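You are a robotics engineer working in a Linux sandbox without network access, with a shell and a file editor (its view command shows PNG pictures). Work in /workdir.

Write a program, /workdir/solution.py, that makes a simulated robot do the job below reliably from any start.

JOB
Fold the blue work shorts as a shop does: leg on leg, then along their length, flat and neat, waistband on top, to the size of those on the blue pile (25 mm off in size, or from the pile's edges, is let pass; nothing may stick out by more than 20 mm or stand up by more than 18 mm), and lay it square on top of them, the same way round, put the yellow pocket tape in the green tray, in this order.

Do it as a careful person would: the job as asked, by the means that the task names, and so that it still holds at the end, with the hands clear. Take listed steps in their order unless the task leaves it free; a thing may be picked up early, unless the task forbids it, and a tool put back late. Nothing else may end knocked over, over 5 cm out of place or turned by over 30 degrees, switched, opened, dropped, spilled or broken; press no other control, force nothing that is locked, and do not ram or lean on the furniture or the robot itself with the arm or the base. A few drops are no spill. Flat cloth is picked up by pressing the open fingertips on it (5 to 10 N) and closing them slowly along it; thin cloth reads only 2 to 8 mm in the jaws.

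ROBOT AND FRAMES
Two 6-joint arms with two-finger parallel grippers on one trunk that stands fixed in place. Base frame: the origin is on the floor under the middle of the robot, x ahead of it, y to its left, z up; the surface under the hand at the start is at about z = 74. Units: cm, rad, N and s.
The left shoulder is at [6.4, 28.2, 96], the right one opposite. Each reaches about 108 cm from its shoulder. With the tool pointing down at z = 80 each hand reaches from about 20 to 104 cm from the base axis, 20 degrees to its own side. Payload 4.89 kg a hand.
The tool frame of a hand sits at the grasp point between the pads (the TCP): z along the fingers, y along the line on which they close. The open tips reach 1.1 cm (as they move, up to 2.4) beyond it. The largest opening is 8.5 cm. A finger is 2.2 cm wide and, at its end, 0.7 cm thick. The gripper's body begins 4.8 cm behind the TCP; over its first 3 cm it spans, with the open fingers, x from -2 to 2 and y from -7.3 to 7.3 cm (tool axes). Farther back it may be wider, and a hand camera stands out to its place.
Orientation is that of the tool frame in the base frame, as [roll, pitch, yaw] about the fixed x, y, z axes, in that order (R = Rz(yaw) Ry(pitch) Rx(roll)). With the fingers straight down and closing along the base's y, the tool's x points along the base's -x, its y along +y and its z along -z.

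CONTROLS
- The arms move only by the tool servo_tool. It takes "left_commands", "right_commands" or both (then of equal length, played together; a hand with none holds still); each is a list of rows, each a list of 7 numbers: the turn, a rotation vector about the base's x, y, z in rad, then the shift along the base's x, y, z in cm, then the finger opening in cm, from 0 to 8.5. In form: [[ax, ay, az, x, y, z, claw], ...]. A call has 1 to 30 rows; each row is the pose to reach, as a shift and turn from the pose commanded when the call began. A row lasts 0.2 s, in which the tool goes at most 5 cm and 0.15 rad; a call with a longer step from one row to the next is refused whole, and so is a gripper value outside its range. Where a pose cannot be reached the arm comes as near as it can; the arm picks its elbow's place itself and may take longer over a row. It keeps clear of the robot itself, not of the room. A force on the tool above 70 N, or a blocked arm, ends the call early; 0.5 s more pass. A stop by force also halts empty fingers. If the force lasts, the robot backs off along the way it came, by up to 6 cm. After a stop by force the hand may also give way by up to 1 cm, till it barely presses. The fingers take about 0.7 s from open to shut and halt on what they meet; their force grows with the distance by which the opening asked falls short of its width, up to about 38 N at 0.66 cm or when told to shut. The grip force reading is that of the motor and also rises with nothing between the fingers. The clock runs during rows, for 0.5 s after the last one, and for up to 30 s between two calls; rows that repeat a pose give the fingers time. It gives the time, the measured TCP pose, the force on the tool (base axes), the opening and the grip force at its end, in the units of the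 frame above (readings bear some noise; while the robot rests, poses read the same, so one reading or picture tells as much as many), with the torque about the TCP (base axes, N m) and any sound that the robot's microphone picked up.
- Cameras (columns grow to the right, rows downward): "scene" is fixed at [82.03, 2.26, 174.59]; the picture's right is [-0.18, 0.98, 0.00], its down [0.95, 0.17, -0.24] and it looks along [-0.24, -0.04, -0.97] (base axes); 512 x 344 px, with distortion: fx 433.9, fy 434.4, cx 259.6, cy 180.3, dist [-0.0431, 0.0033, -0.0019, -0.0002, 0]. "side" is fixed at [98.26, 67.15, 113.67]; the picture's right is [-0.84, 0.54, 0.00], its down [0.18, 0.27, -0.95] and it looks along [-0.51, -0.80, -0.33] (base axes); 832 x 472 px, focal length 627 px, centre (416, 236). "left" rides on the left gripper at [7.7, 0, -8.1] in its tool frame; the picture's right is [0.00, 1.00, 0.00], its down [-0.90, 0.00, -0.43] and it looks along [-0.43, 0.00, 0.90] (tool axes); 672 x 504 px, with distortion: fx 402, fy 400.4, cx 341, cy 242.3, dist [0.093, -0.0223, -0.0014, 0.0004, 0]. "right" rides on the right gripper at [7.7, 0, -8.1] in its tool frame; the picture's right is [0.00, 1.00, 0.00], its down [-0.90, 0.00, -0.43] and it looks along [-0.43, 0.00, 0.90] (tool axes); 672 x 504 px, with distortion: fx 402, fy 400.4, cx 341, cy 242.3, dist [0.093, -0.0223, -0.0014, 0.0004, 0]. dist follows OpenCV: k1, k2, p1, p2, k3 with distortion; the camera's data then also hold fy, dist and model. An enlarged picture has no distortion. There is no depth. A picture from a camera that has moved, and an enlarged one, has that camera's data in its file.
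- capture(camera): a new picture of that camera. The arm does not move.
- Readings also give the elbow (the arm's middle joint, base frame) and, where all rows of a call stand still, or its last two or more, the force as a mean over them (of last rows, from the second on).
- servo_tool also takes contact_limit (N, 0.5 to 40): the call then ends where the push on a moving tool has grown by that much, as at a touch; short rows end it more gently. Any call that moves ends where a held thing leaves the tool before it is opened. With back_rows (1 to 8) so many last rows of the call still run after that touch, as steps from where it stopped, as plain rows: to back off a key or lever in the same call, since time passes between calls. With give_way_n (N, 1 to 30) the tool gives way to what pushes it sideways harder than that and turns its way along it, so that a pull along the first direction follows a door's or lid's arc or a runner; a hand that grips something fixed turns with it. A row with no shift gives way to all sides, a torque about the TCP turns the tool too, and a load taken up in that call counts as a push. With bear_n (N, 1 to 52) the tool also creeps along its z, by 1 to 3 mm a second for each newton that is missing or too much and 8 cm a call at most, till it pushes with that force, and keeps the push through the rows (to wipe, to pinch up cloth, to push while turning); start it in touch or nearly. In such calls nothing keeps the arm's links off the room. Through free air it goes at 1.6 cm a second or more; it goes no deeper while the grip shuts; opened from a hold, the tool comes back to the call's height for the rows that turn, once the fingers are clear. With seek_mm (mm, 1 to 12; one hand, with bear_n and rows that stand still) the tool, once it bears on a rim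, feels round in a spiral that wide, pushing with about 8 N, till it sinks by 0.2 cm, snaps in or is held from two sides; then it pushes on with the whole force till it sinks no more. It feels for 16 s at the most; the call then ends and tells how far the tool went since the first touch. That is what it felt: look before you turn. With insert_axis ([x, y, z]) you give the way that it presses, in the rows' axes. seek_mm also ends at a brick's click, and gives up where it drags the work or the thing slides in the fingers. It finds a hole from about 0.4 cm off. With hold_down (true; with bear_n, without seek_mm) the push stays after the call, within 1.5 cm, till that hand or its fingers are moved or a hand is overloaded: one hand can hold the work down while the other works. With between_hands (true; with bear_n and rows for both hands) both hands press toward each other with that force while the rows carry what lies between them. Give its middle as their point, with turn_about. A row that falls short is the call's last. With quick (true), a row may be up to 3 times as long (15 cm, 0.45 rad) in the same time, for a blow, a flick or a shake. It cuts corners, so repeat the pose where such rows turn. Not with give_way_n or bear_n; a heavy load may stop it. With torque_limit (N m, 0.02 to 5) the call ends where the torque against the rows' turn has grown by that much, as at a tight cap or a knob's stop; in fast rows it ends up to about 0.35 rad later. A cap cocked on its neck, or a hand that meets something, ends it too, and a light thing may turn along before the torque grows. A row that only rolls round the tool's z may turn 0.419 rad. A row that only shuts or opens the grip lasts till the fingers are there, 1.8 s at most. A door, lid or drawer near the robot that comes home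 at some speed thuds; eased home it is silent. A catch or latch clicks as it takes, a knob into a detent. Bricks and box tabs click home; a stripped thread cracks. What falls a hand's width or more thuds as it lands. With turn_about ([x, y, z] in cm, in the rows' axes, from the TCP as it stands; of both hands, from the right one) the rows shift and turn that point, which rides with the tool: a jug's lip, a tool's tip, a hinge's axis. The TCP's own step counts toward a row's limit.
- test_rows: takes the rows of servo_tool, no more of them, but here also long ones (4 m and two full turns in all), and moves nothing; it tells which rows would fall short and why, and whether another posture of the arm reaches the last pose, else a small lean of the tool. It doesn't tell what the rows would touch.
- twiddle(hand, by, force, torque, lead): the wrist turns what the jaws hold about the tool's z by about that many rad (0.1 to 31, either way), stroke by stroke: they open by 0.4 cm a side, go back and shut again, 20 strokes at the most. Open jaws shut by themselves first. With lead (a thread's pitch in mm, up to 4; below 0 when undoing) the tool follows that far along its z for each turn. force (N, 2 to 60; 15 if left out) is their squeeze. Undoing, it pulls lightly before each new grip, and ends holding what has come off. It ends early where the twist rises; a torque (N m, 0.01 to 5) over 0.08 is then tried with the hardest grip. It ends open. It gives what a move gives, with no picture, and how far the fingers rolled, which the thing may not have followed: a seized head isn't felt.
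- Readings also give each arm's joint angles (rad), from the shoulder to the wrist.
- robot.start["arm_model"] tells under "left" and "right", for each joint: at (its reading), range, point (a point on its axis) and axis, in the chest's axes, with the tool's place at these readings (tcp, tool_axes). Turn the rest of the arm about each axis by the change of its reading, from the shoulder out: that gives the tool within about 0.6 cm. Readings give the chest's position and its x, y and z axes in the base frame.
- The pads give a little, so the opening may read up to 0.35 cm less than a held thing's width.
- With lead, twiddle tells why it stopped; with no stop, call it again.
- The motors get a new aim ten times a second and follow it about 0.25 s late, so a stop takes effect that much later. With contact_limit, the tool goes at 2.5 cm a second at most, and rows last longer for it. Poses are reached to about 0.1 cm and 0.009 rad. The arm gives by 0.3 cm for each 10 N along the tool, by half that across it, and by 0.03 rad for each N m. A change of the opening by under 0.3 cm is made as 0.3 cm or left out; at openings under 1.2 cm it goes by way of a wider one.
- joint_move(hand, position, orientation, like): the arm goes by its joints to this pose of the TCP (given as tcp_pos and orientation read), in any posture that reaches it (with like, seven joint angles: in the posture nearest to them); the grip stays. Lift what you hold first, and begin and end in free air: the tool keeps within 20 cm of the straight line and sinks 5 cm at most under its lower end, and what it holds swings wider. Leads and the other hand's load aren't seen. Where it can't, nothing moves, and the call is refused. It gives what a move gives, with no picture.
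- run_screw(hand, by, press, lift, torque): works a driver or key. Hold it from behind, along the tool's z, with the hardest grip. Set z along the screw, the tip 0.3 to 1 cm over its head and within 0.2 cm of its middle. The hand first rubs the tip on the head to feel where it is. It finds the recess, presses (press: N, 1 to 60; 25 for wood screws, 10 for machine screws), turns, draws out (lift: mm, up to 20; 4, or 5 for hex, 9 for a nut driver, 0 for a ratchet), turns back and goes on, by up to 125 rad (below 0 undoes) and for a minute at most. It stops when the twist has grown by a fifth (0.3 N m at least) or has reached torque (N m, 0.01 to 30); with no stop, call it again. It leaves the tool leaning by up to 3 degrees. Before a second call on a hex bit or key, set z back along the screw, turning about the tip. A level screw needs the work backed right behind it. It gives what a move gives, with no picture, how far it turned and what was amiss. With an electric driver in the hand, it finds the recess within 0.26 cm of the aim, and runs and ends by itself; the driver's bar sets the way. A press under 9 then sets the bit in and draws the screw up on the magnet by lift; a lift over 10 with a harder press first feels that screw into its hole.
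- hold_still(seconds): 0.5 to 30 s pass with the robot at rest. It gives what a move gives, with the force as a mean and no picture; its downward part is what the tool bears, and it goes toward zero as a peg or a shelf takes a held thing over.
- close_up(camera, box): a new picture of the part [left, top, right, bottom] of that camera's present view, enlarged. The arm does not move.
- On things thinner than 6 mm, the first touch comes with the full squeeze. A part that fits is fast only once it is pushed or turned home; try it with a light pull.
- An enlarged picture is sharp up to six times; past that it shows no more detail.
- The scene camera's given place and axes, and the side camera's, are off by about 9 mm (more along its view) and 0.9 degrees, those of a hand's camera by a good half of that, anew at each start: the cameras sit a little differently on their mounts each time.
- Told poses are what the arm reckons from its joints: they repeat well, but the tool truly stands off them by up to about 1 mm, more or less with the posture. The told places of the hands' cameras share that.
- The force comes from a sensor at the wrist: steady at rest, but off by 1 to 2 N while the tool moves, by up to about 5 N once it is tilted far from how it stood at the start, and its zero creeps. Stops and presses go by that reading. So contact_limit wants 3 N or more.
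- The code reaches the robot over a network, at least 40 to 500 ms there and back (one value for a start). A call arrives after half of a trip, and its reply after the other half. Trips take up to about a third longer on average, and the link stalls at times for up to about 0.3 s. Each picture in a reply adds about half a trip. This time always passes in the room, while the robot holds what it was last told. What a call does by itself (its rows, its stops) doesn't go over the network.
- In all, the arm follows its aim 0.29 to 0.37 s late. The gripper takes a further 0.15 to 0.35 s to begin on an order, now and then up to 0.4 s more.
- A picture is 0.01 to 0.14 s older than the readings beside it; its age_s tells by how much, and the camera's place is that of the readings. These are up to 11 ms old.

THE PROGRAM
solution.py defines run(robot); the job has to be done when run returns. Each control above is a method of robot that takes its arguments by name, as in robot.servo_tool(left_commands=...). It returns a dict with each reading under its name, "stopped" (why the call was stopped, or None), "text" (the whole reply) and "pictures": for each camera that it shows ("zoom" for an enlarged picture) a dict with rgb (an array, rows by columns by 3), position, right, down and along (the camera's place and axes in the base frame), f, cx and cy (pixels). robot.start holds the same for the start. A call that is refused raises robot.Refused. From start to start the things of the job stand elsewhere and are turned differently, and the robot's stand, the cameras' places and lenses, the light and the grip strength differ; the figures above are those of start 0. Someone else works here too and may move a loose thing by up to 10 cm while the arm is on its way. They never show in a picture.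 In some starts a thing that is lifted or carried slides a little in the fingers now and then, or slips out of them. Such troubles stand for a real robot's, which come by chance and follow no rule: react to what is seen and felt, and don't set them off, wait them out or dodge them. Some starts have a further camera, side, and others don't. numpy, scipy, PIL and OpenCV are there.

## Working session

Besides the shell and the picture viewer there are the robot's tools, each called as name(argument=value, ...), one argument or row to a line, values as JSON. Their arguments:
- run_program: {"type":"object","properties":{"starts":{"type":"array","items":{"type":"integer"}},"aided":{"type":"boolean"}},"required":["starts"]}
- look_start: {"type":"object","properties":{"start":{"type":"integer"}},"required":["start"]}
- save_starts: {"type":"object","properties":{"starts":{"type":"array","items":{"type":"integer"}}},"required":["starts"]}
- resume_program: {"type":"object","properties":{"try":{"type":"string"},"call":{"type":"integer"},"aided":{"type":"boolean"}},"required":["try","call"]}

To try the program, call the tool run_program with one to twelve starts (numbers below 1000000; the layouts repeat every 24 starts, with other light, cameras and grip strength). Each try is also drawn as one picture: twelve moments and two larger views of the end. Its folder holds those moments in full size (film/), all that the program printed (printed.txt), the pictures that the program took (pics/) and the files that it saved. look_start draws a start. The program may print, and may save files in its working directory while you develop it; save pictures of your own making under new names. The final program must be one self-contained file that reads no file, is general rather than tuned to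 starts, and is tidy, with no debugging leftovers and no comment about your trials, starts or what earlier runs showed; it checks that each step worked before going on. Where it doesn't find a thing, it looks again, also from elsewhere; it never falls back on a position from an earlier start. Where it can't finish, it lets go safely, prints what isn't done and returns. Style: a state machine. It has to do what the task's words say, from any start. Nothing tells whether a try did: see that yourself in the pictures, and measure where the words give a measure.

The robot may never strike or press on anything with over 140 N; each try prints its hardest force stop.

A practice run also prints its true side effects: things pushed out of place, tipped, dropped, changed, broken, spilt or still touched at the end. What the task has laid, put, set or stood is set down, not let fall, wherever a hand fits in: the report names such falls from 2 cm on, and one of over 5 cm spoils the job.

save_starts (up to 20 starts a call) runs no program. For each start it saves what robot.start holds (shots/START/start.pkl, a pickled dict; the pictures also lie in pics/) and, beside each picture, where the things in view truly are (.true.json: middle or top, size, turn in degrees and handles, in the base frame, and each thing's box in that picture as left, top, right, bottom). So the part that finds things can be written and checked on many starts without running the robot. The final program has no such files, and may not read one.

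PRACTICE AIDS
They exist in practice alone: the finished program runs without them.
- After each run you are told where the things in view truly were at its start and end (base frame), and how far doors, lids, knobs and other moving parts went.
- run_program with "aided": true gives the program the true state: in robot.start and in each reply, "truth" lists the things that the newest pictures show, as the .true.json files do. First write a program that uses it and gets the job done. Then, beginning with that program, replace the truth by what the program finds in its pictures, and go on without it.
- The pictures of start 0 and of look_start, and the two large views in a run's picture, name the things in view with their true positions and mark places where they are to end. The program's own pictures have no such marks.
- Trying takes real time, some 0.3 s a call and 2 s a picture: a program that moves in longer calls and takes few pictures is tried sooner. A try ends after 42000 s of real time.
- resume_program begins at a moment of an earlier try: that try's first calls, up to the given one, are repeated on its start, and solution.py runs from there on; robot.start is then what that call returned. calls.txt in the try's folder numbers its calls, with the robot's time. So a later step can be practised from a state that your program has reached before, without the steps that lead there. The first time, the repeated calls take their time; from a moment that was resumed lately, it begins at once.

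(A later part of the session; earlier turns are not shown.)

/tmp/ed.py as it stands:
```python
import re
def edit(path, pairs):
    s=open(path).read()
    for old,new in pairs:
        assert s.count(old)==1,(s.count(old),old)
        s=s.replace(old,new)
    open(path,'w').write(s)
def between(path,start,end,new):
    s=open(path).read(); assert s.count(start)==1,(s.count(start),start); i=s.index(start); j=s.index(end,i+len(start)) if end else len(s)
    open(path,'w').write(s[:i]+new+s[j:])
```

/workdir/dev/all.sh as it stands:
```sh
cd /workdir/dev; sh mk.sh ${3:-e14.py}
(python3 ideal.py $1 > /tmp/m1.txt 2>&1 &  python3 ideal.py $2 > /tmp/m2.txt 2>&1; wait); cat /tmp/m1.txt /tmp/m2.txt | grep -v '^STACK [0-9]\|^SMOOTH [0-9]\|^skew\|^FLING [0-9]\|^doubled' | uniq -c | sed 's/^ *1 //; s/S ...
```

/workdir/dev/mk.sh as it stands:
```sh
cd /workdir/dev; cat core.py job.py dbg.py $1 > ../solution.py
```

```bash
cd /workdir; sed -n 420,939p dev/job.py | head -c 29500
```

```text
# ---------------------------------------------------------------- the job

class State(Enum):
    SURVEY = auto()
    CALIBRATE = auto()
    PARK_TAPE = auto()
    INSPECT = auto()
    LIFT_HEAP = auto()
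    TAKE_TAIL = auto()
    FREE_A_HAND = auto()
    REGRIP = auto()
    SPREAD = auto()
    LEG_ON_LEG = auto()
    LAY_DOUBLED = auto()
    CHECK_LEGS = auto()
    FOLD = auto()
    FLING = auto()
    STACK = auto()
    SMOOTH = auto()
    CHECK_STACK = auto()
    UNSTACK = auto()
    STOW_TAPE = auto()
    CHECK_TAPE = auto()
    DONE = auto()
    GIVE_UP = auto()


Lay = namedtuple("Lay", "frame ends")
Lay.__doc__ = "How the hands last laid the shorts down: the frame points from the two ends they held to the free end."


class Job:
    """The state machine: each state is the method of its name and returns the next state."""

    MOST_VISITS = 20
    MOST_TROUBLES = 6
    MOST_STACKINGS = 2
    LOOKOUTS = ((46.0, 27.0, 128.0, 0.0, -12.0), (58.0, 27.0, 134.0, 0.0, 18.0), (50.0, 48.0, 130.0, 25.0, 10.0), (72.0, 20.0, 130.0, 0.0, 25.0))
    SHORT_TAIL, LONG_TAIL = 51.0, 66.0
    HEM_SPAN = 58.0
    SHAKE_OUT = np.array([(-28.5, 50.5), (-19.0, 50.5), (-9.5, 50.5), (0.0, 50.5), (-5.0, 43.5), (-10.0, 32.5), (-15.0, 21.5)])
    SWING_OUT = np.array([(-1.5, 52.0), (-8.3, 52.0), (-19.0, 51.5), (-24.5, 51.5), (-13.2, 52.0), (-4.0, 48.0), (0.0, 48.5),
                          (-4.0, 43.0), (-3.3, 31.0), (-1.5, 19.5)])
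    UPENDED = 58.0
    LEANS = (-20, -10, 0, 10, 20, 30, 40)
    DROOP = 36.0
    SEAM_SHIFT = 0.3
    FOLD_AT = 26.5
    INSET = 2.5
    PATS = ((2.5, 23.5), (16.5, 25.0), (22.0, 15.5), (25.0, 15.5), (25.0, 10.0), (25.0, 4.5), (2.5, 5.0))
    SWINGS = (((-1.0, 30.0), (-6.0, 30.0), (-13.0, 30.0), (-6.0, 31.0), (0.0, 29.0), (0.0, 19.0), (0.0, 9.0)),
              ((-1.5, 31.0), (-8.0, 31.0), (-17.0, 31.5), (-7.5, 33.0), (0.0, 31.0), (0.0, 20.0), (0.0, 8.0)),
              ((-1.5, 32.0), (-8.0, 32.0), (-17.0, 33.0), (-7.5, 34.0), (0.0, 27.0), (0.0, 15.0), (0.0, 8.0)))

    def __init__(self, robot):
        self.body = Body(robot)
        self.hands = Hands(self.body)
        self.scene = Scene(self.body.arm)
        self.visits = Counter()
        self.undone = ["fold the shorts and lay them on the pile", "put the tape in the tray"]
        self.overview = []
        self.troubles = self.regrips = self.swings = self.skew = 0
        self.by_hems, self.tail = False, self.SHORT_TAIL
        self.where = self.shorts = self.lay = self.seam = self.waist_hand = self.drape = self.doubled = self.handle = self.pile_edge = None

    def run(self):
        state = State.SURVEY
        while state not in (State.DONE, State.GIVE_UP):
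            self.visits[state] += 1
            try:
                state = self.step(state) if self.visits[state] <= self.MOST_VISITS else State.GIVE_UP
                self.troubles = 0
            except (Trouble, self.body.robot.Refused) as trouble:
                print(f"{state.name}: {trouble}")
                self.troubles += 1
                state = self.after_trouble(state)
        if state is State.GIVE_UP:
            self.put_down()
        for task in self.undone:
            print("Not done:", task)

    def step(self, state):
        return getattr(self, state.name.lower())()

    def after_trouble(self, state):
        held = self.hands.holding()
        if self.troubles > self.MOST_TROUBLES:
            return State.GIVE_UP
        if len(held) == 2:
            if self.troubles > 2:
                return State.FREE_A_HAND
            return state if state in (State.LAY_DOUBLED, State.FLING, State.STACK) else State.SPREAD
        if held:
            return State.TAKE_TAIL
        if state in (State.CALIBRATE, State.SMOOTH) and self.troubles > 1:
            return State(state.value + 1)
        if state in (State.SURVEY, State.CALIBRATE, State.PARK_TAPE, State.SMOOTH, State.CHECK_STACK, State.UNSTACK, State.STOW_TAPE, State.CHECK_TAPE):
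            return state
        return State.CHECK_LEGS if state in (State.CHECK_LEGS, State.FOLD) else State.INSPECT

    def free_a_hand(self):
        """Where the two hands cannot go on together, the one nearer to the robot lets go."""
        tips = self.hands.tips()
        hand = min(HANDS, key=lambda h: tips[h][0])
        self.body.move().wait([hand], 5, grip=4.0).run()
        self.body.move().shift([hand], np.array([-8.0, 8.0 * SIDE[hand], 4.0]), step=2.0).play()
        return State.TAKE_TAIL

    def put_down(self):
        """Sets down whatever the hands hold and raises them."""
        try:
            self.drop_tape()
            held = self.hands.holding()
            if held:
                self.body.move().to({h: Pose(at(self.body.pos(h), TABLE_Z + 8.0)) for h in held}, step=2.0).play(contact_limit=6.0)
                self.hands.let_go(self.body.move(), held)
            self.hands.travel({h: Pose(np.array([46.0, 30.0 * SIDE[h], 115.0]), DOWN, WIDE) for h in HANDS}).play()
        except (Trouble, self.body.robot.Refused) as trouble:
            print("While letting go:", trouble)

    # -- finding the things

    def survey(self):
        pics, self.body.mounting = [], {}
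        for x, y, z, yaw, tilt in self.LOOKOUTS:
            pics += self.hands.look({h: Pose(np.array([x, SIDE[h] * y, z]), tool(SIDE[h] * yaw, tilt), WIDE) for h in HANDS})
            if len(pics) > 2:
                self.scene.table = Table([TopView(pic) for pic in pics])
                self.shorts = self.scene.take_stock(pics) and self.scene.shorts(pics)
                if self.shorts:
                    self.overview, self.where = pics, self.shorts.middle
                    return State.CALIBRATE
        raise Trouble("not all the things are in view")

    def calibrate(self):
        """Each hand's camera sights one thing from several sides, which tells how it sits on its mount."""
        scene = self.scene
        things = sorted([(scene.tape, find_tape, TAPE_LABEL_Z), (scene.tray, find_tray, TRAY_MIDDLE_Z)], key=lambda t: -t[0].origin[1])
        marks, pics = dict(zip(HANDS, things)), []
        for distance, swing in ((50.0, -55.0), (32.0, 55.0)):
            goals = {h: self.body.viewpoint(h, mark.origin, distance, self.body.arm[h].azimuth(mark.origin) + SIDE[h] * swing)
                     for h, (mark, _, _) in marks.items()}
            pics += self.hands.look(goals) if self.body.gap(goals) > 0.0 else [self.hands.look({h: goals[h]})[0] for h in HANDS]
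        pics, errors = self.overview + pics, {}
        for hand, (_, find, z) in marks.items():
            seen = [(pic, find(pic, scene.table)) for pic in pics if pic["camera"] == hand]
            if seen[-1][1] and seen[-2][1]:
                error, miss = mounting_error([(pic, at(mark.origin, z)) for pic, mark in seen if mark])
                errors.update({hand: error} if miss < 0.5 else {})
        if len(errors) < 2 and self.visits[State.CALIBRATE] < 3:
            return State.SURVEY
        self.body.mounting = errors
        pics = [remounted(pic, errors.get(pic["camera"], np.zeros(6))) for pic in pics]
        scene.table = Table([TopView(pic) for pic in pics[:len(self.overview)]])
        return State.PARK_TAPE if scene.take_stock(pics) else State.SURVEY

    def see_tape(self, hand):
        """Looks for the tape from close by, then from farther off, then all over the table."""
        table = self.scene.table
        for place, distance in ((self.scene.tape.origin, 34.0), (self.scene.tape.origin, 60.0),
                                (table.middle + 25.0 * table.across, 70.0), (table.middle - 25.0 * table.across, 70.0)):
            pic, = self.hands.look_at({hand: place}, distance)
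            tape = find_tape(pic, table)
            if tape:
                self.scene.tape, self.scene.tray = tape, find_tray(pic, table) or self.scene.tray
                return tape.origin
        raise Trouble("the tape is not in view")

    def see_tray(self, hand):
        for distance in (36.0, 62.0):
            tray = find_tray(self.hands.look_at({hand: self.scene.tray.origin}, distance)[0], self.scene.table)
            if tray:
                self.scene.tray = tray
                return tray
        raise Trouble("the tray is not in view")

    # -- the tape

    def hand_for(self, *places):
        """The hand for which none of the places is very near or very far."""
        return min(HANDS, key=lambda h: max(abs(dist(place, self.body.arm[h].base[:2]) - 58.0) for place in places))

    def drop_tape(self):
        for hand in filter(self.hands.has_tape, HANDS):
            self.hands.set_tape_down(hand)

    def park_tape(self):
        """Moves the tape out of the way of the shorts, to the far side of the tray; the left hand brings it to the right one."""
        scene = self.scene
        self.drop_tape()
        hand = "right" if dist(scene.tape.origin, self.body.arm["right"].base[:2]) < 90.0 else "left"
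        place = scene.parking_place(self.shorts, hand)
        if place is None or scene.tape_is_parked() or dist(place, scene.tape.origin) < 4.0 or self.visits[State.PARK_TAPE] > 7:
            return State.INSPECT
        start = self.see_tape(hand)
        bend = mix(start + ((place - start) @ scene.table.inward) * scene.table.inward, place, 0.25)
        yaw = scene.tape_yaw(scene.table.yaw)
        self.hands.take_tape(hand, start, yaw)
        way = [bend, place] if scene.table.clearance(bend) > 4.0 else [place]
        self.hands.carry_tape(hand, way, yaw, [(scene.pile_mask() | scene.tray_mask(), 4.4), (self.shorts.mask, 10.0)]).run()
        self.hands.check_tape(hand)
        self.hands.set_tape_down(hand)
        scene.tape = Frame(place, 0.0)
        return State.PARK_TAPE

    def stow_tape(self):
        scene = self.scene
        self.drop_tape()
        hand = self.hand_for(scene.tape.origin, scene.tray.origin)
        tray = self.see_tray(hand)
        self.hands.take_tape(hand, self.see_tape(hand), scene.tape_yaw(tray.yaw + 90.0))
        tray = scene.tray
        move = self.body.move().shift([hand], 4.2 * UP, step=2.5)
        goal = self.hands.tape_pose(hand, tray.origin, tray.yaw + 90.0, TAPE_GRIP_Z + 4.2)
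        if not goal:
            raise Trouble("the tray is out of reach")
        move.to({hand: goal}, smooth=True).run()
        self.hands.check_tape(hand)
        self.hands.set_tape_down(hand)
        scene.tape = tray
        return State.CHECK_TAPE

    def check_tape(self):
        hand = self.hand_for(self.scene.tray.origin)
        along, across = np.abs(self.scene.tray.local(self.see_tape(hand)))
        if along > 4.5 or across > 1.8:
            return State.STOW_TAPE
        self.undone.remove("put the tape in the tray")
        return State.DONE

    # -- opening the shorts out

    def inspect(self):
        """Looks at how the shorts lie and chooses the next step."""
        scene, table = self.scene, self.scene.table
        for distance in (60.0, 66.0, 72.0):
            pics = self.hands.look_over(self.where, distance)
            self.shorts = scene.shorts(pics)
            self.where = self.shorts.middle if self.shorts else table.middle + 15.0 * table.across
            if self.shorts and self.shorts.all_in_view(table):
                break
        if not self.shorts:
            return State.UNSTACK if self.visits[State.FLING] else State.SURVEY
        scene.tray = first(find_tray(pic, table) for pic in pics) or scene.tray
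        tape = first(find_tape(pic, table) for pic in pics)
        if tape and dist(tape.origin, scene.tape.origin) > 4.0:
            scene.tape = tape
            return State.PARK_TAPE
        if not self.lay or self.shorts.area < 900.0:
            return State.LIFT_HEAP
        self.seam = seam, crotch = self.shorts.centre_seam(self.lay.frame)
        widths, slack = self.shorts.widths(seam), min(0.15 * (self.visits[State.SPREAD] - 2), 0.8)
        if (self.tail == self.LONG_TAIL and abs(dist(seam.origin, crotch) - RISE) < 2.3 + slack and self.shorts.band(seam) > BAND - 0.7 - slack
                and -2.0 - 2.0 * slack < widths.min() and widths.max() < 4.5 + 2.0 * slack):
            return State.LEG_ON_LEG
        return State.REGRIP

    def next_try(self, options):
        """The best option, or after pinches that missed one of the next best."""
        return options[self.hands.misses % len(options)]

    def pinch(self, pinches, **manner):
        self.hands.pinch(pinches, **manner)
        self.lay = self.handle = None

    def lift_heap(self):
        """One hand lifts the shorts by the handle that an earlier step found, or else by a corner at their near side."""
        mask, inward = self.shorts.mask, self.scene.table.inward
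        places = [(tip + 3.0 * way, way) for tip, way, angle in sorted(corners(mask, 5.0), key=lambda c: c[2] + 3.0 * c[0] @ inward)]
        places.append((Grid.XY.reshape(-1, 2)[np.argmax(Grid.depth(mask))], inward))
        if self.handle is not None:
            way = inward_at(mask, self.handle)
            places[:0] = [(self.handle + inset * way, way) for inset in (2.0, 4.0, 6.0)]
        self.tail = self.LONG_TAIL if self.shorts.area > 900.0 else self.SHORT_TAIL
        options = [{hand: pinch} for xy, way in places if self.scene.room_to_pinch(xy) for hand in HANDS if hand == "left" or xy[1] < -20.0
                   for pinch in self.hands.pinch_options(hand, xy, heading(way), slack=45)[:1]]
        if not options:
            return State.UNSTACK
        self.pinch(self.next_try(options))
        return State.TAKE_TAIL

    def take_tail(self):
        """The holding hand trails the shorts across the table, and the other pinches a corner of their far end.

        The hand sinks slowly while the end touches down, so that the end does not tuck under.
        """
        hands, table, holder = self.hands, self.scene.table, first(self.hands.holding())
        if not holder:
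            return State.INSPECT
        taker, side, frame = OTHER[holder], SIDE[holder], self.scene.place_to_spread()
        frame = frame.moved((0.0, side * max(dist(frame.place((16.0, 0.0)), self.body.arm[taker].base[:2]) - 88.0, 0.0)))
        self.where, self.by_hems, self.regrips = frame.place((16.0, 0.0)), False, 0
        farthest = first(across for across in np.arange(4.0 - 0.73 * self.tail, -33.0) if table.clearance(frame.place((16.0, across * side))) > 2.0) or -33.0

        def hold(across, height):
            return hands.held_near(holder, frame.place((16.0, across * side)), height, frame.yaw)

        for across, height in ((farthest, 0.48 * self.tail), (-22.0, 13.0)):
            tip = hands.tips()[holder]
            clear = max(tip[2] - TABLE_Z, 33.6 if self.scene.from_things(tip[:2]) > 12.0 else 58.0)
            move = hands.travel({taker: hands.aside(taker)}) if hands.tips()[taker][1] * side > -35.0 else self.body.move()
            move.to(hands.held_near(holder, tip[:2], clear, frame.yaw), step=6.0).to(hold(22.0, min(self.tail + 10.0, 72.0)), step=6.0)
            move.to(hold(22.0, self.tail + 3.5), rows=3).to(hold(-5.0, self.tail - 5.0), step=7.5)
            move.to(hold(across + 7.0, height + 2.0), step=6.0).to(hold(across, height))
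            hands.travel({taker: self.body.viewpoint(taker, frame.place((14.0, 4.0 * side)), 48.0)}, move).wait([taker], 1).run()
            hands.check_holds([holder])
            pinch = self.tail_pinch(taker, frame)
            if pinch and hands.misses < 4:
                hands.pinch({taker: pinch})
                hands.twist = {holder: -90.0, taker: pinch.yaw - frame.yaw - 90.0}
                return State.SPREAD
        move = hands.travel({taker: hands.aside(taker)}).to(hold(-8.0, 40.0), step=6.0)
        hands.let_go(move.to(hold(-8.0, 2.0)), [holder])
        return State.INSPECT

    def tail_pinch(self, hand, frame):
        """A pinch at the near corner of the end that trails on the table, the farther inside the more have missed."""
        tail = self.scene.shorts([self.body.capture(hand)])
        if not tail:
            return None
        line = Grid.outline(tail.mask)
        end = line[np.argmax(frame.local(line) @ (-0.93, -0.37 * SIDE[hand]))]
        way = inward_at(tail.mask, end)
        places = filter(self.scene.room_to_pinch, (end + inset * way for inset in np.arange(2.5 + self.hands.misses, 9.0)))
        return first(pinch for xy in places for pinch in self.hands.pinch_options(hand, xy, heading(way), slack=45))

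    def corner_pinches(self, tips, most_inset):
        """Pinches for both hands as near to two corners as room and reach allow, or None."""
        def place(hand, tip):
            way = inward_at(self.shorts.mask, tip)
            spots = filter(self.scene.room_to_pinch, (tip + inset * way for inset in np.arange(3.0 + self.hands.misses % 3, most_inset + 0.1)))
            return first((xy, heading(way)) for xy in spots if self.hands.pinch_options(hand, xy, heading(way), slack=45))

        options = []
        for order in (tips, tips[::-1]):
            places, askew = {h: place(h, tip) for h, tip in zip(HANDS, order)}, abs(wrap(heading(order[0] - order[1]) - 90.0))
            if all(places.values()) and askew < 100.0:
                cost, pinches = self.hands.pinch_pair(places, slack=45)
                options.append((cost + askew, pinches))
        return min(options, key=lambda option: option[0], default=(0.0, None))[1]

    def regrip(self):
        """Takes the two corners that are most likely the outer ends of the hems."""
        shorts, (frame, ends), (_, crotch) = self.shorts, self.lay, self.seam
        outermost = [shorts.farthest(-SIDE[h] * frame.b) for h in HANDS]
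        apex = shorts.farthest(frame.a)
        pairs = [[apex, corner] for corner in sorted(outermost, key=lambda corner: -dist(corner, apex))]
        self.by_hems = shorts.notch(*ends) > 2.3
        if self.by_hems:
            pairs.insert(0, outermost)
        elif dist(*ends) < WAIST + 3.0:
            pairs.insert(0, shorts.two_corners(frame, 0.8))
        pinches = first(self.corner_pinches(pair, 10.0) for pair in pairs if dist(*pair) > 25.0)
        if not pinches or self.regrips >= 2:
            self.handle = max(outermost, key=lambda corner: dist(corner, crotch)) if self.by_hems else apex
            return State.LIFT_HEAP
        self.pinch(pinches, ease=1.0)
        self.regrips, self.tail = self.regrips + 1, self.LONG_TAIL
        return State.SPREAD

    def spread(self):
        """Both hands open the shorts to their natural width, shake them out and draw them back onto the table.

        Where the arms reach less far ahead than the shorts are long, a swing back and forth throws them the rest of the way.
        """
        hands, frame = self.hands, self.scene.place_to_spread(self.tail == self.LONG_TAIL, self.by_hems)
        far, self.where = hands.farthest_abreast(frame, self.HEM_SPAN, 52.0), frame.place((19.0, 0.0))
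        swing = self.SWING_OUT - (0.0, 3.0 if self.tail == self.SHORT_TAIL else 0.0)
        profile = self.SHAKE_OUT if frame.local(far.origin)[0] > 40.5 else swing
        hands.carry(hands.shake(far, min(hands.span(), self.HEM_SPAN - 4.0), profile)[0], 10.0, 8.0).run()
        span = hands.tighten(self.HEM_SPAN + 1.5) - 1.5
        ahead, height = profile[-1]
        stages = [*np.linspace((*frame.local(far.place((ahead, 0.0))), far.yaw, height, 25.0), (3.0, 0.0, frame.yaw, 3.1, 0.0), 8)[1:],
                  (1.5, 0.0, frame.yaw, 2.0, 0.0), (0.0, 0.0, frame.yaw, 1.2, 0.0)]
        drawn = [hands.abreast(Frame(frame.place((a, b)), yaw), span, level, roll) for a, b, yaw, level, roll in stages]
        hands.follow(self.body.move(), hands.shake(far, span, profile)[1:] + list(filter(None, drawn)), 14.5).run()
        hands.check_holds()
        overhang = max(1.0 - self.scene.table.clearance(frame.origin), 0.0)
        self.lay = Lay(frame, [tip[:2] + overhang * frame.a for tip in hands.tips().values()])
        hands.let_go(self.body.move(), HANDS, 4.0)
        return State.INSPECT

    # -- folding

    def leg_on_leg(self):
        """Lifted by both ends of the centre seam, the shorts hang leg on leg."""
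        hands, (seam, notch) = self.hands, self.seam
        top, crotch = seam.place([(1.7 - max(self.shorts.band(seam), BAND), self.SEAM_SHIFT), (3.2 - dist(seam.origin, notch), self.SEAM_SHIFT)])
        yaw, span = heading(top - crotch), dist(top, crotch) + 0.3
        options = [(*hands.pinch_pair({h: (top, yaw + skew, 7.0), OTHER[h]: (crotch, yaw - skew, 5.0)}, leans=self.LEANS), h, skew)
                   for h in HANDS for skew in (0.0, -15.0, 15.0)]
        for _, pinches, waist_hand, _ in sorted((o for o in options if o[1]), key=lambda o: o[0] - 20.0 * SIDE[o[2]] + 2.0 * abs(o[3])):
            frame = self.scene.place_to_double(waist_hand, self.DROOP)
            ends = {waist_hand: at(frame.place((-2.3, 2.0)), TABLE_Z + 1.5), OTHER[waist_hand]: at(frame.place((-2.3 - span, 2.0)), TABLE_Z + 1.5)}
            hands.note_twist(pinches)
            path = hands.longest_drape(ends, frame.yaw + 90.0 - self.DROOP, 33.5, 50.0, 45.0 * SIDE[waist_hand])
            if path:
                self.pinch(pinches, rows=10)
                self.doubled, self.where, self.drape, self.waist_hand = frame, frame.place((-23.0, 14.0)), path, waist_hand
                return State.LAY_DOUBLED
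        return State.REGRIP

    def lay_doubled(self):
        """The shorts rise waist first, so that their legs fall free, and are then drawn out on their side."""
        hands = self.hands
        if hands.tips()[self.waist_hand][2] < TABLE_Z + 12.0:
            hands.upend(self.waist_hand, self.UPENDED).wait(HANDS, 3).run()
            hands.check_holds()
        hands.carry(self.drape[0], 8.0, 6.0).wait(HANDS, 3).run()
        hands.check_holds()
        hands.follow(self.body.move(), self.drape[1:]).run()
        hands.check_holds()
        hands.let_go(self.body.move(), HANDS, 2.6)
        return State.CHECK_LEGS

    def check_legs(self):
        scene = self.scene
        pics = self.hands.look_at({"left": self.where, "right": scene.pile.place(PILE_SIZE / 2)}, 54.0)
        scene.pile = find_pile(pics[1:], scene.table) or find_pile(pics, scene.table) or scene.pile
        self.shorts = scene.shorts(pics[:1])
        if not self.shorts:
            return State.INSPECT
        self.doubled = self.shorts.doubled(self.doubled)
        shape = self.doubled.place(HALF_SHORTS)
        lacking, (beyond, where) = self.shorts.lacks(shape, scene.table), self.shorts.beyond(shape)
        if max(lacking, beyond) < 2.3 + 0.5 * self.visits[State.LAY_DOUBLED]:
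            return State.FOLD
        self.handle = where if beyond > 2.5 else None
        return State.INSPECT

    def fold(self):
        """Lifted by both ends of the line across them, the doubled shorts hang folded along their length.

        Where the hems fall short of the pile's width, the line is skewed so that they swing out to it.
        """
        frame = self.doubled
        hip = 10.0 + self.shorts.edge(frame.place((-self.FOLD_AT, 10.0)), frame.b, 25.0)
        self.skew = np.clip((PILE_SIZE[1] + 0.9 - frame.local(self.shorts.farthest(frame.b))[1]) / 1.7, 0.0, 1.2)
        ends = frame.place([(0.3 * self.skew - self.FOLD_AT, self.INSET), (-0.7 * self.skew - self.FOLD_AT, hip - self.INSET)])
        _, pinches = self.hands.pinch_pair({h: (xy, frame.yaw + 90.0) for h, xy in zip(HANDS, ends)}, height=0.3, opening=6.0, leans=self.LEANS)
        if not pinches:
            return State.INSPECT
        self.pinch(pinches, rows=10)
        self.pile_edge, self.swings = far_edge(self.body.capture("scene"), self.scene.pile, self.scene.table), 0
        return State.FLING

    def over_pile(self, ahead, height, span, roll=0.0, lead=0.0):
        """Both hands hold the fold that far over the pile, the right one ahead by lead."""
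        pile, ahead, lead = self.scene.pile, ahead + 0.3 * self.skew, lead - self.skew
        places = (ahead, self.INSET), (ahead + lead, self.INSET + np.sqrt(span ** 2 - lead ** 2))
        tips = {h: at(pile.place(ab), PILE_TOP + height) for h, ab in zip(HANDS, places)}
        return first(self.hands.pair(tips, share * roll) for share in (1.0, 0.7, 0.4, 0.0))

    def swing(self, reach, span):
        """Poses that swing the hanging shorts back and then out, and bring the hands down that far over the pile."""
        starts = list(filter(None, (self.over_pile(2.5, 19.0, span, roll, 2.0) for roll in (30.0, 15.0, 0.0))))
        shifts = np.array([at((reach - 2.5 + ahead) * self.scene.pile.a, height - 19.0) for ahead, height in self.SWINGS[self.swings % len(self.SWINGS)]])
        paths = [first(self.body.arm[h].leaning_path(start[h].tip + shifts, start[h].rot, 0.8) for start in starts) for h in HANDS]
        return [dict(zip(HANDS, poses)) for poses in zip(*paths)] if all(paths) else None

    def fling(self):
        """A short swing lays the waistband beyond the pile; a first pull back shows whether it lies stretched out."""
        hands, span, pile, table = self.hands, self.hands.span(), self.scene.pile, self.scene.table
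        reach = first(ahead for ahead in np.arange(20.0, 5.0, -1.0) if (ahead <= 16.0 or table.clearance(pile.place((ahead + 19.0, 0.0))) > 0.0)
                      and self.swing(ahead, span))
        if not reach:
            raise Trouble("the pile is out of reach")
        swing, pause = self.swing(reach, span), min(reach - 3.0, 9.0)
        self.where = pile.place((13.0, -15.0))
        self.swings += 1
        hands.carry(swing[0], 30.0, 5.0).wait(HANDS, 5).run()
        hands.check_holds()
        hands.follow(self.body.move(), swing[1:], 14.9).run()
        drawn = [self.over_pile(mix(reach - 2.0, pause, s), mix(7.5, 3.5, s), span, mix(30.0, 42.0, s), mix(2.0, 0.7, s)) for s in np.linspace(0.0, 1.0, 4)]
        hands.follow(self.body.move(), list(filter(None, drawn)), 5.0).run()
        hands.check_holds()
        gains = far_edge(self.body.capture("scene"), pile, table) - self.pile_edge
        tucked_under = np.sum(gains < min(3.3, reach - 9.0)) > 2
        return State.FLING if tucked_under and self.swings < 2 * len(self.SWINGS) else State.STACK

    def stack(self):
        """Draws the shorts back till they lie square on the pile."""
        hands, span = self.hands, self.hands.span()
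        hands.follow(self.body.move(), [self.over_pile(4.0, 2.6, span, 47.0), self.over_pile(1.8, 2.3, span, 50.0), self.over_pile(1.8, 1.3, span, 50.0)], 3.0).run()
        hands.check_holds()
        hands.let_go(self.body.move(), HANDS, 2.6)
        return State.SMOOTH

    def smooth(self):
        """The right hand's open fingertips pat the corners and the waistband flat."""
        hands, pile = self.hands, self.scene.pile
        pats = [pat.pose for ab in self.PATS for pat in hands.pinch_options("right", pile.place(ab), pile.yaw, 3.5, 30, PILE_TOP - TABLE_Z - 0.1)[:1]]
        move = hands.travel({"left": hands.aside("left"), "right": hands.above("right", pats[0], 9.0)})
        for pat in pats:
            raised = {"right": hands.above("right", pat, 5.5)}
            move.to(raised, step=9.0).wait(raised, 1).to({"right": pat}, step=2.0).wait(raised, 2).to(raised, step=3.0)
        move.run()
        return State.CHECK_STACK

    def check_stack(self):
        scene = self.scene
        pic, = self.hands.look_at({"right": scene.pile.place(PILE_SIZE / 2)}, 47.0 + 3.0 * (self.visits[State.CHECK_STACK] % 3))
        fault = stack_fault(pic, scene.pile, scene.table)
        if fault:
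            print("CHECK_STACK:", fault)
            return State.UNSTACK if self.visits[State.STACK] < self.MOST_STACKINGS else State.STOW_TAPE
        self.undone.pop(0)
        return State.STOW_TAPE

    def unstack(self):
        """Takes badly laid shorts off the pile again."""
        pile = self.scene.pile
        self.pinch(self.next_try([{"right": pinch} for ab in ((24.0, 3.0), (12.0, 12.0), (5.0, 5.0), (5.0, 20.0), (15.0, 24.0))
                                  for pinch in self.hands.pinch_options("right", pile.place(ab), pile.yaw, 4.5, 45, PILE_TOP - TABLE_Z + 0.6)[:1]]))
        return State.TAKE_TAIL


def run(robot):
    Job(robot).run()
```

```bash
cd /workdir/dev; time sh all.sh 7,8,2 0,6,5 e17.py
```

```text
.. REGRIP SPREAD INSPECT OK t 225
## layout 7 reach 20.0 | spread [71. 18.] -45 over -5 | spread [69. 22.] -50 over -1 | run50 | tilt [0, 20] | double [103.  -6.] -55 hem [-1.7 -5.9] | tilt [0, 0] | lanes 0 0 | WARN STOW_TAPE ['call 102 row 1 gap -3.9', 'call 102 row 2 gap -3.9']
.. REGRIP SPREAD INSPECT OK t 215
## layout 8 reach 20.0 | spread [71. 18.] -45 over -5 | spread [69. 20.] -50 over -3 | run50 | tilt [10, 30] | double [103.  -6.] -55 hem [-1.7 -5.9] | tilt [0, 0] | lanes 11 11 | WARN STOW_TAPE ['call 99 row 1 gap -3.9', 'call 99 row 2 gap -3.9']
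.. REGRIP SPREAD INSPECT OK t 222
## layout 2 reach 20.0 | spread [65. 18.] -0 over -3 | spread [57. 18.] 5 over 5 | run50 | tilt [10, 20] | double [97. 34.] 5 hem [-10.8  -8.6] | tilt [0, 0] | lanes 0 0
.. REGRIP SPREAD INSPECT OK t 220
## layout 0 reach 20.0 | spread [55.  8.] -0 over -3 | spread [53. 12.] -0 over -1 | run50 | tilt [10, 20] | double [99. 28.] 5 hem [1.3 3.5] | tilt [0, 0] | lanes 0 11
.. REGRIP SPREAD INSPECT OK t 207
## layout 6 reach 20.0 | spread [37. 12.] 0 over -15 | spread [37. 12.] 0 over -15 | run44 | tilt [0, 10] | double [79. 40.] 10 hem [12.2 16.4] | tilt [0, 0] | lanes 9 9 | WARN STACK ['call 76 row 5 right unreachable [ 46. -48.  82.]']
.. REGRIP SPREAD INSPECT OK t 220
## layout 5 reach 20.0 | spread [59. 10.] 0 over -2 | spread [57. 12.] 10 over -0 | run50 | tilt [10, 20] | double [105.  22.] 0 hem [1.6 1.6] | tilt [0, 0] | lanes 11 11
real	1m58.049s
user	3m28.909s
sys	0m5.994s
```

```bash
cd /workdir/dev; cp core.py core_e17.py; cp job.py job_e17.py; cat ideal.py; cat dbg.py; cat mock.py | head -120
```

```text
"""mock with the cloth set to its ideal state after each step: checks reach and plans per layout"""
from mock import *
def go(n,slips=()):
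    d=f'/tmp/mock/{n}'; os.makedirs(d,exist_ok=True); os.chdir(d); os.system('rm -f *')
    spec=importlib.util.spec_from_file_location('sol','/workdir/solution.py'); sol=importlib.util.module_from_spec(spec); spec.loader.exec_module(sol)
    m=Mock(n,None,slips); S=sol.State; notes=[]
    def put(frame,ab,z=74.3): c=m.cloth; c.x=np.c_[frame.place(ab),np.full(len(ab),z)]; c.v[:]=0; c.awake=0
    class J(sol.Dev):
        FORCED=0
        def step(s,state):
            w=len(m.warn); nxt=super().step(state); a,b=-m.cloth.uv[:,0],m.cloth.uv[:,1]; sc=s.scene
            if state is S.SPREAD:
                span=50. if s.visits[state]==1 else 54.5; f=sc.place_to_spread(s.tail==s.LONG_TAIL,s.by_hems); t=np.clip((-a-28.7)/17.8,0,1); s.lay=sol.Lay(f,list(f.place([(0,-span/2),(0,span/2)])+max(1-sc.table.clearance(f.origin),0)*f.a))
                if span==50: A=37+np.maximum(a,-28.7)-t*(10*abs(b)/29.7); B=b*(1+t*0.15)*(span/63)*np.interp(a,(-28,0),(1.15,0.45))
                else: A=44.4+np.maximum(a,-28.7-17.8*abs(b)/29.7); B=b
                put(f,np.c_[A,B]); notes.append('spread %s %.0f over %.0f'%(f.origin,f.yaw,-sc.table.clearance(f.origin)))
            if state is S.LAY_DOUBLED and nxt is S.CHECK_LEGS: put(s.doubled,np.c_[a,abs(b)]); notes.append('double %s %.0f hem %s'%(s.doubled.origin,s.doubled.yaw,sc.table.clearance(s.doubled.place([(-46.5,5.5),(-46.5,29.7)]))))
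            if state is S.FLING:
                put(sc.pile,np.c_[abs(a+26.8)+5.5,abs(b)],77.8); g=sol.far_edge(s.body.capture('scene'),sc.pile,sc.table)-s.pile_edge; notes.append('lanes %d %d'%((~np.isnan(g)).sum(),(~np.isnan(s.pile_edge)).sum())); nxt=S.STACK
            if state is S.STACK: put(sc.pile,np.c_[abs(a+26.8),abs(b)],77.8)
            if len(m.warn)>w:
                ws=[x for x in m.warn[w:] if 'overstretch' not in x]
                if ws: notes.append('WARN %s %s'%(state.name,ws[::max(1,len(ws)//2)][:3]))
            return nxt
        def swing(s,reach,span):
            r=super().swing(reach,span); s.reach=reach; return r
        def pinch(s,pinches,**k):
            if s.trail[-1] in ('LEG_ON_LEG','FOLD'): notes.append('tilt %s'%([round(np.degrees(np.arccos(min(1,-p.pose.rot[2,2])))) for p in pinches.values()]))
            super().pinch(pinches,**k)
    j=J(m); old=j.hands.longest_drape
    def ld(ends,drag,depth,longest,roll=0.0):
        p=old(ends,drag,depth,longest,roll)
        if p: notes.append('run%.0f'%min(sol.dist(p[0][h].tip[:2],p[-1][h].tip[:2]) for h in p[0]))
        return p
    j.hands.longest_drape=ld; j.run(); print('## layout',n,'reach',getattr(j,'reach',None),'|',' | '.join(notes))
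for n in map(int,sys.argv[1].split(',')): go(n,[float(x) for x in sys.argv[2].split(',')] if len(sys.argv)>2 else ())


import time, pickle, traceback
np.set_printoptions(precision=1, suppress=True, linewidth=220, legacy='1.25')
T0 = time.time()
LOG = open('log.txt', 'w')
def log(*a): print(*a, file=LOG, flush=True)
def r1(v): return np.round(np.array(v, float), 1).tolist()
HEAPS = {0: (87.1, 3.3), 1: (76.9, -0.4), 2: (91.5, 17.5), 3: (76.5, -0.6), 4: (77.9, 15.9), 5: (88.6, 5.3), 6: (46.7, 5.7), 7: (84.2, 0.5), 8: (84.7, -3.9), 9: (77.6, -0.5), 10: (81.2, -0.4), 11: (58.1, 1.4), 12: (78.3, 5.8), 13: (81.3, 4.2), 14: (90.3, 14.0), 15: (74.2, 2.3), 16: (74.3, 0.9), 17: (79.1, 6.2), 18: (75.4, 16.9), 19: (75.6, 7.8), 20: (86.5, 16.5), 21: (60.2, 0.4), 22: (84.6, 5.6), 23: (89.9, -2.8)}
class Spy:
    """dev only: logs every call"""
    def __init__(s, robot):
        s.r = robot; s.start = {'arm_model': {h: {'point': [[6.0, 42.0 * SIDE[h], 0.0]]} for h in HANDS}, 'chest position': [0, 0, 96.0], **robot.start}; s.Refused = robot.Refused; s.n = 0; s.last = robot.start; s.truth = robot.start.get('truth'); s.tag = ''; s.known = None; s.body = None
    def shorts(s):
        for t in s.truth or []:
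            if 'own_corners' in t: s.known = t
        return s.known
    def __getattr__(s, name):
        def call(**kw):
            r = getattr(s.r, name)(**kw); s.n += 1
            s.truth = r.get('truth', s.truth)
            if name == 'capture':
                p = dict(r['pictures'][kw['camera']]); l = s.last
                p['state'] = {k: v for k, v in l.items() if k.startswith(('left_', 'right_'))}; p['truth'] = s.truth; p['camera'] = kw['camera']; p['tag'] = s.tag
                p['mounting'] = s.body.mounting.get(kw['camera'], np.zeros(6))
                p['rgb'] = cv2.imencode('.png', p['rgb'], [cv2.IMWRITE_PNG_COMPRESSION, 1])[1]
                pickle.dump(p, open('cap%03d.pkl' % s.n, 'wb'))
                log('  #%d capture %s %s' % (s.n, kw['camera'], s.tag))
            elif 'left_tcp_pos' in r:
                s.last = r
                n = len(kw.get('left_commands', kw.get('right_commands', [])))
                log('  #%d rows %d wall %.0f t %.1f' % (s.n, n, time.time() - T0, r['time']), (r['stopped'] or '')[:110],
                    *['%s %s F%s o%.2f' % (h[0].upper(), np.array(r[h + '_tcp_pos']), np.array(r[h + '_wrist_force']), r[h + '_opening']) for h in HANDS if h + '_commands' in kw])
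                for line in r['text'].split('\n'):
                    if any(w in line for w in ('out of reach', 'short by', 'sound', 'heard', 'slip', 'left the')): log('     !', line[:220])
                t = s.shorts()
                if t: log('       own', t['own_corners'], 'neck', t['neck'], 'top', t['top_z'], 'open', t['lies_open'])
            return r
        return call
def gaze(eye, target):
    sight = unit(target - eye); y = unit(np.cross(UP, sight)); z = turn(y, 15.5) @ sight
    rot = np.column_stack([np.cross(y, z), y, z]); return Pose(eye - rot @ Body.CAMERA, rot, WIDE)
class Logged(Job):
    CAP = 270.0
    def __init__(s, robot):
        s.spy = Spy(robot); super().__init__(s.spy); s.spy.body = s.body; t = s.spy.shorts()
        s.layout = robot.layout if type(robot).__name__ == 'Mock' else t and min(HEAPS, key=lambda n: dist(HEAPS[n], t['centre'][:2]))
        s.trail = []
    def tag(s, t): s.spy.tag = t; log('==', t)
    def snap(s, *cams):
        for c in cams:
            try: s.body.capture(c)
            except s.spy.Refused: pass
    def own(s, frame):
        t = s.spy.shorts()
        if not t: return ''
        f = lambda q: r1([*frame.local(q[:2]), q[2]])
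        return 'C %s W %s %s H %s %s top %s box %s' % (f(t['neck']), *[f(t['own_corners'][k]) for k in (2, 3, 0, 1)], t['top_z'], [f(q)[:2] for q in t.get('corners', [])])
    def step(s, state):
        s.tag(state.name); s.trail.append(state.name)
        if s.spy.last['time'] > s.CAP and state not in (State.CHECK_STACK, State.STOW_TAPE, State.CHECK_TAPE): print('time cap'); return State.GIVE_UP
        try: nxt = super().step(state)
        except (Trouble, s.spy.Refused) as e: log('TROUBLE', repr(e)[:300]); s.tag('trouble'); s.snap('scene', 'side'); raise
        sc = s.scene
        if state is State.CALIBRATE:
            log('mount', {h: np.round(m, 2).tolist() for h, m in s.body.mounting.items()}, 'pile', sc.pile.origin, sc.pile.yaw, 'tray', sc.tray.origin, sc.tray.yaw, 'tape', sc.tape.origin, 'table', sc.table.middle, sc.table.yaw, sc.table.half)
            log([t for t in s.spy.truth or [] if 'own_corners' not in t])
        if state is State.INSPECT and s.shorts: log('area', s.shorts.area, 'seam', s.seam and (s.seam[0].origin, s.seam[0].yaw, s.seam[1], dist(s.seam[0].origin, s.seam[1]), r1(s.shorts.widths(s.seam[0])), 'band', s.shorts.band(s.seam[0])), 'lay', s.lay and (s.lay.frame.origin, s.lay.frame.yaw, s.lay.ends, s.shorts.notch(*s.lay.ends)))
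        if state in (State.LAY_DOUBLED, State.CHECK_LEGS) and s.doubled: log('doubled', s.doubled.origin, s.doubled.yaw, s.own(s.doubled), 'twist', s.hands.twist)
        if state is State.CHECK_LEGS and s.shorts:
            shape = s.doubled.place(HALF_SHORTS); log('lacks', s.shorts.lacks(shape, sc.table), 'beyond', s.shorts.beyond(shape), 'pile', sc.pile.origin, sc.pile.yaw); s.snap('side')
        return nxt
    def run(s):
        try: super().run()
        except Exception: log(traceback.format_exc()); print(traceback.format_exc()[-700:]); s.snap('scene', 'side', 'left', 'right')
        print(' '.join(s.trail), 't %.0f' % s.spy.last['time'])
def restore(s, mount, pile, tray, tape, table):
    s.body.mounting.update({h: np.array(m) for h, m in mount.items()}); sc = s.scene
    sc.pile, sc.tray, sc.tape = Frame(*pile), Frame(*tray), Frame(tape, 0.0)
    t = sc.table = Table.__new__(Table); t.middle, t.yaw, t.half = np.array(table[0]), table[1], np.array(table[2])
    t.inward = direction(t.yaw); t.across = left_of(t.inward); t.mask = t.clearance(Grid.XY) > 0.0
    for h in HANDS:
        if s.body.opening(h) > 1.6: s.body.aim[h] = s.body.aim[h]._replace(grip=min(s.body.opening(h), WIDE))
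R36 = ({'left': [0.17, -0.08, -0.0, 0.07, 0.23, -0.05], 'right': [-0.17, 0.27, 0.29, 0.32, 0.29, 0.09]}, ([73.3, -18.2], -17.3), ([55.4, -35.9], 90.0), [52.9, -21.4], ([78.4, -6.4], 0.0, [30.8, 54.8]))
"""kinematic robot + crude one-layer cloth, to catch bugs offline"""
import sys,os,pickle,json,importlib.util,copy
sys.path.insert(0,'/workdir/dev')
import numpy as np, cv2
from scipy.spatial import Delaunay
from scipy.spatial.transform import Rotation
import core as C
from t2 import truth as shot_truth
HALF=[(0,18.8),(4,19),(27,27.2),(46.5,29.7),(46.5,5.5),(28.7,0)]
PILES={0:(84.8,-33.2,6.5),1:(87.7,-42.8,-9.5),2:(94.4,-22.3,16.4),4:(86,-24,0),14:(92,-23,-10),16:(86,-39,5),18:(85,-24,-5),20:(90,-25,5)}
class Refused(Exception): pass
class Cloth:
    def __init__(s,centre,rng):
        poly=np.array(HALF+[(a,-b) for a,b in HALF[-2::-1]],np.float32)
        rim=C.along_outline(poly,3.6); g=np.array([(a,b) for a in np.arange(3,54,3.5) for b in np.arange(-31.5,32,3.5) if cv2.pointPolygonTest(poly,(float(a),float(b)),True)>2])
        s.uv=np.vstack([rim,g]); T=Delaunay(s.uv).simplices
        s.T=np.array([t for t in T if cv2.pointPolygonTest(poly,tuple(map(float,s.uv[t].mean(0))),True)>0.2])
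        E=np.unique(np.sort(np.vstack([s.T[:,[0,1]],s.T[:,[1,2]],s.T[:,[0,2]]]),1),axis=0); s.E=E
        n=len(s.uv); s.L=np.linalg.norm(s.uv[E[:,0]]-s.uv[E[:,1]],axis=1)
        from scipy.sparse import coo_matrix, csgraph
        d=np.linalg.norm(s.uv[:,None]-s.uv,axis=2); mid=(s.uv[:,None]+s.uv)/2
        ok=(d<11)&~((mid[...,0]>29)&(s.uv[:,None,1]*s.uv[None,:,1]<0)); s.geo=csgraph.shortest_path(np.where(ok,d,0))
        s.B=np.argwhere(np.triu(ok&(d>5.5)&(d<7.6))); s.LB=d[s.B[:,0],s.B[:,1]]
        mk=lambda E:coo_matrix((np.r_[np.ones(len(E)),-np.ones(len(E))],(np.r_[E[:,0],E[:,1]],np.r_[np.arange(len(E)),np.arange(len(E))])),(n,len(E))).tocsr()
        s.M=mk(E); s.MB=mk(s.B); s.MT=s.M.T.tocsr(); s.MBT=s.MB.T.tocsr()
        s.own=[np.argmin(np.linalg.norm(s.uv-p,axis=1)) for p in ((46.5,30),(46.5,-30),(0,-18.8),(0,18.8),(0,0))]
        D=Delaunay(s.uv); s.lines=[]
        for q in (np.linspace((4,-18.5),(4,18.5),20),np.linspace((4,0),(28.3,0),14)):
            k=D.find_simplex(q); w=np.einsum('nij,nj->ni',D.transform[k,:2],q-D.transform[k,2]); s.lines.append((D.simplices[k],np.c_[w,1-w.sum(1)]))
        x=s.uv.copy(); z=np.zeros(n)
        for nrm,off in (((0.35,-0.94),16),((-0.9,-0.43),-16),((0.1,1.0),21),((1,-0.2),44)):
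            nrm=C.unit(nrm); dd=x@nrm-off; x=x-2*np.maximum(dd,0)[:,None]*nrm
        x=(x-(x.min(0)+x.max(0))/2)@C.turn(C.UP,180+rng.uniform(-30,30))[:2,:2].T+centre
        s.x=np.c_[x,np.full(n,74.3)]; s.v=np.zeros((n,3)); s.pins={}; s.awake=0
    def step(s,floor,pins,dt=0.0125):
        s.v[:,2]-=981*dt; s.v*=0.985; p=s.x+s.v*dt; fl=floor(s.x); touch=(p[:,2]<fl)&(s.x[:,2]>fl-4)
        p[touch,:2]=s.x[touch,:2]
        for it in range(8):
            d=s.MT@p; l=np.sqrt((d*d).sum(1))+1e-9; p-=s.M@(d*(0.27*(l-s.L)/l)[:,None])
            if it%4==0: d=s.MBT@p; l=np.sqrt((d*d).sum(1))+1e-9; p-=s.MB@(d*(0.006*(l-s.LB)/l)[:,None])
            for i,q in pins:
                p[i]=q; 
                if it%4==3:
                    d=p-q; l=np.sqrt((d*d).sum(1))+1e-9; p-=d*(np.maximum(l-s.geo[i],0)/l)[:,None]
            p[touch,2]=np.maximum(p[touch,2],fl[touch])
        d=p[touch,:2]-s.x[touch,:2]; l=np.linalg.norm(d,axis=1,keepdims=True)+1e-9; p[touch,:2]=s.x[touch,:2]+d*np.maximum(l-0.06,0)/l
        s.v=(p-s.x)/dt; s.v[touch]*=0.3; s.x=p
class Mock:
    Refused=Refused
    def __init__(s,n,variant=None,slips=()):
        s.variant=variant; s.layout=n; s.start=st=pickle.load(open(f'/workdir/shots/{n}/start.pkl','rb')); th=shot_truth(n); s.t=0; s.slips=list(slips); s.calls=0
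        tr=th.get('green tray',{'centre':[42.1,-15.2],'yaw':-135}); s.tray=C.Frame(tr['centre'][:2],tr['yaw']+90)
        p=th.get('pile'); c=(*p['centre'][:2],p['yaw']+90) if p else PILES[n]; s.pile=C.Frame(C.Frame(c[:2],c[2]).place(-C.PILE_SIZE/2),c[2]); s.warn=[]
        s.tape=np.array(th['yellow pocket tape']['centre']); s.cloth=Cloth(np.array(th['blue work shorts']['centre'][:2]),np.random.default_rng(n))
        s.table=s.tray.place([(-8.5,24.5),(53,24.5),(53,-85.5),(-8.5,-85.5)])
        s.floor=np.where(C.Grid.fill(s.pile.place(C.PILE_OUTLINE)),77.5,np.where(C.Grid.fill(s.table),74.3,0.0))
        s.arm={h:C.Arm(st,h) for h in C.HANDS}; s.P={h:np.array(st[h+'_tcp_pos']) for h in C.HANDS}
        s.R={h:Rotation.from_euler('xyz',st[h+'_orientation']).as_matrix() for h in C.HANDS}; s.G={h:8.5 for h in C.HANDS}; s.held={}; s.cam=copy.deepcopy(st['pictures']); s.warn=[]
        st['truth']=s.truth(); s.film=[]
    def truth(s):
        x=s.cloth.x; o=np.round(x[s.cloth.own],1).tolist()
        return [dict(name='blue work shorts',centre=[0,0,0],own_corners=o[:4],neck=o[4],top_z=round(x[:,2].max(),1),lies_open=0)]
    def reply(s,stopped=None):
        r=dict(time=s.t,stopped=stopped,text='',truth=s.truth(),pictures={})
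        for h in C.HANDS:
            k=s.held.get(h); r.update({h+'_tcp_pos':s.P[h].tolist(),h+'_orientation':Rotation.from_matrix(s.R[h]).as_euler('xyz').tolist(),h+'_wrist_force':[0,0,0],h+'_finger_force':0,
               h+'_opening':s.G[h] if k is None else 5.1 if k=='tape' else 0.48*k[1]})
        return r
    def hold_still(s,seconds): s.t+=seconds+0.5; return s.reply()
    def servo_tool(s,quick=False,contact_limit=None,bear_n=None,**kw):
        s.calls+=1; rows={h:np.array(kw[h+'_commands']) for h in C.HANDS if h+'_commands' in kw}; base={h:(s.P[h].copy(),s.R[h].copy()) for h in rows}; n=len(next(iter(rows.values()))); s.t+=1.1
        for r in rows.values():
            d=np.diff(np.vstack([np.zeros(7),r]),axis=0); k=3 if quick else 1
            if len(r)!=n or n>30 or np.linalg.norm(d[:,3:6],axis=1).max()>5*k or np.linalg.norm(d[:,:3],axis=1).max()>0.15*k+0.01 or r[:,6].min()<0 or r[:,6].max()>8.5 or np.isnan(r).any(): raise Refused('bad rows %.2f %.2f'%(np.linalg.norm(d[:,3:6],axis=1).max(),np.linalg.norm(d[:,:3],axis=1).max()))
        for i in range(n):
            old={h:s.P[h]+1.8*s.R[h][:,2] for h in C.HANDS}; dt=0.2
            for h,r in rows.items():
                p=base[h][0]+r[i,3:6]; R=Rotation.from_rotvec(r[i,:3]).as_matrix()@base[h][1]
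                if contact_limit: dt=max(dt,C.dist(p,s.P[h])/2.5)
                if not s.arm[h].reaches(p,R,0.0): s.warn.append(f'call {s.calls} row {i} {h} unreachable {p.round(0)}')
                ax=s.arm[h].wrist(p,R)[2]
                if ax@R[:,0]>0.98: s.warn.append(f'call {s.calls} row {i} {h} joint6')
                low=min((p+R@q)[2] for q in ([0,7.3,-4.8],[0,-7.3,-4.8],[10,0,-8.1]))
                if low<74.6: s.warn.append(f'call {s.calls} row {i} {h} body low {low:.1f}')
                was=s.G[h]; s.P[h],s.R[h],s.G[h]=p,R,r[i,6]; tip=p+1.8*R[:,2]
                if h in s.held and s.G[h]>(5.2 if s.held[h]=='tape' else 1.5):
                    if s.held[h]=='tape': s.tape[2]=75.4
                    del s.held[h]
                elif h not in s.held and s.G[h]<4.6 and C.dist(s.tape[:2],p[:2])<1.5 and p[2]<78: s.held[h]='tape'
                elif h not in s.held and s.G[h]<0.1<was and bear_n:
                    d=np.linalg.norm(s.cloth.x-tip,axis=1); idx=[]
                    for j in np.argsort(d):
                        if d[j]<2.8 and all(s.cloth.geo[j,q]>9 for q in idx): idx.append(j)
                    if idx: s.held[h]=(idx,len(idx))
                if s.held.get(h)=='tape': s.tape=p-[0,0,1.1]
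            a,b=(s.arm[h].spheres(s.P[h],s.R[h]) for h in C.HANDS); gap=(np.linalg.norm(a[:,None,:3]-b[:,:3],axis=2)-a[:,None,3]-b[:,3]).min()
            if gap<-3.5: s.warn.append(f'call {s.calls} row {i} gap {gap:.1f}')
            hc=[h for h in s.held if s.held[h]!='tape']; s.cloth.awake=6 if hc else s.cloth.awake-1; s.t+=dt
            if s.cloth.awake>0:
                for u in np.arange(1,17)/16:
                    s.cloth.step(lambda x:C.Grid.read(s.floor,x[:,:2]),[(j,old[h]+u*(s.P[h]+1.8*s.R[h][:,2]-old[h])) for h in hc for j in s.held[h][0]])
            if s.slips and s.t>s.slips[0] and s.held:
                s.slips.pop(0); h=list(s.held)[-1]
                if s.held.pop(h)=='tape': s.tape[2]=75.4
                for _ in range(80): s.cloth.step(lambda x:C.Grid.read(s.floor,x[:,:2]),[(j,s.P[k]) for k in s.held if s.held[k]!='tape' for j in s.held[k][0]])
                return s.reply('a held thing left the tool')
            if len(hc)==2:
                over=C.dist(s.P['left'],s.P['right'])-min(s.cloth.geo[a,b] for a in s.held['left'][0] for b in s.held['right'][0])
                if contact_limit and over>-1: return s.reply('the force on the tool changed by as much as was asked')
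                if over>2.5: s.warn.append(f'call {s.calls} row {i} overstretch {over:.1f}')
        return s.reply()
    def capture(s,camera):
        if camera not in s.cam: raise Refused('no such camera')
        s.calls+=1; s.t+=0.35; p=dict(s.cam[camera])
        if camera in C.HANDS:
            R=s.R[camera]; p.update(position=s.P[camera]+R@[7.7,0,-8.1],right=R@[0,1,0],down=R@C.unit([-.9,0,-.43]),along=R@C.unit([-.43,0,.9]))
        im=np.zeros_like(p['rgb'])+np.uint8([95,95,100])
        def fill(pts,col):
            px,d=C.project(p,pts)
            if d.min()>3 and np.abs(px).max()<1500: cv2.fillPoly(im,[np.int32(px*8)],col,shift=3)
```

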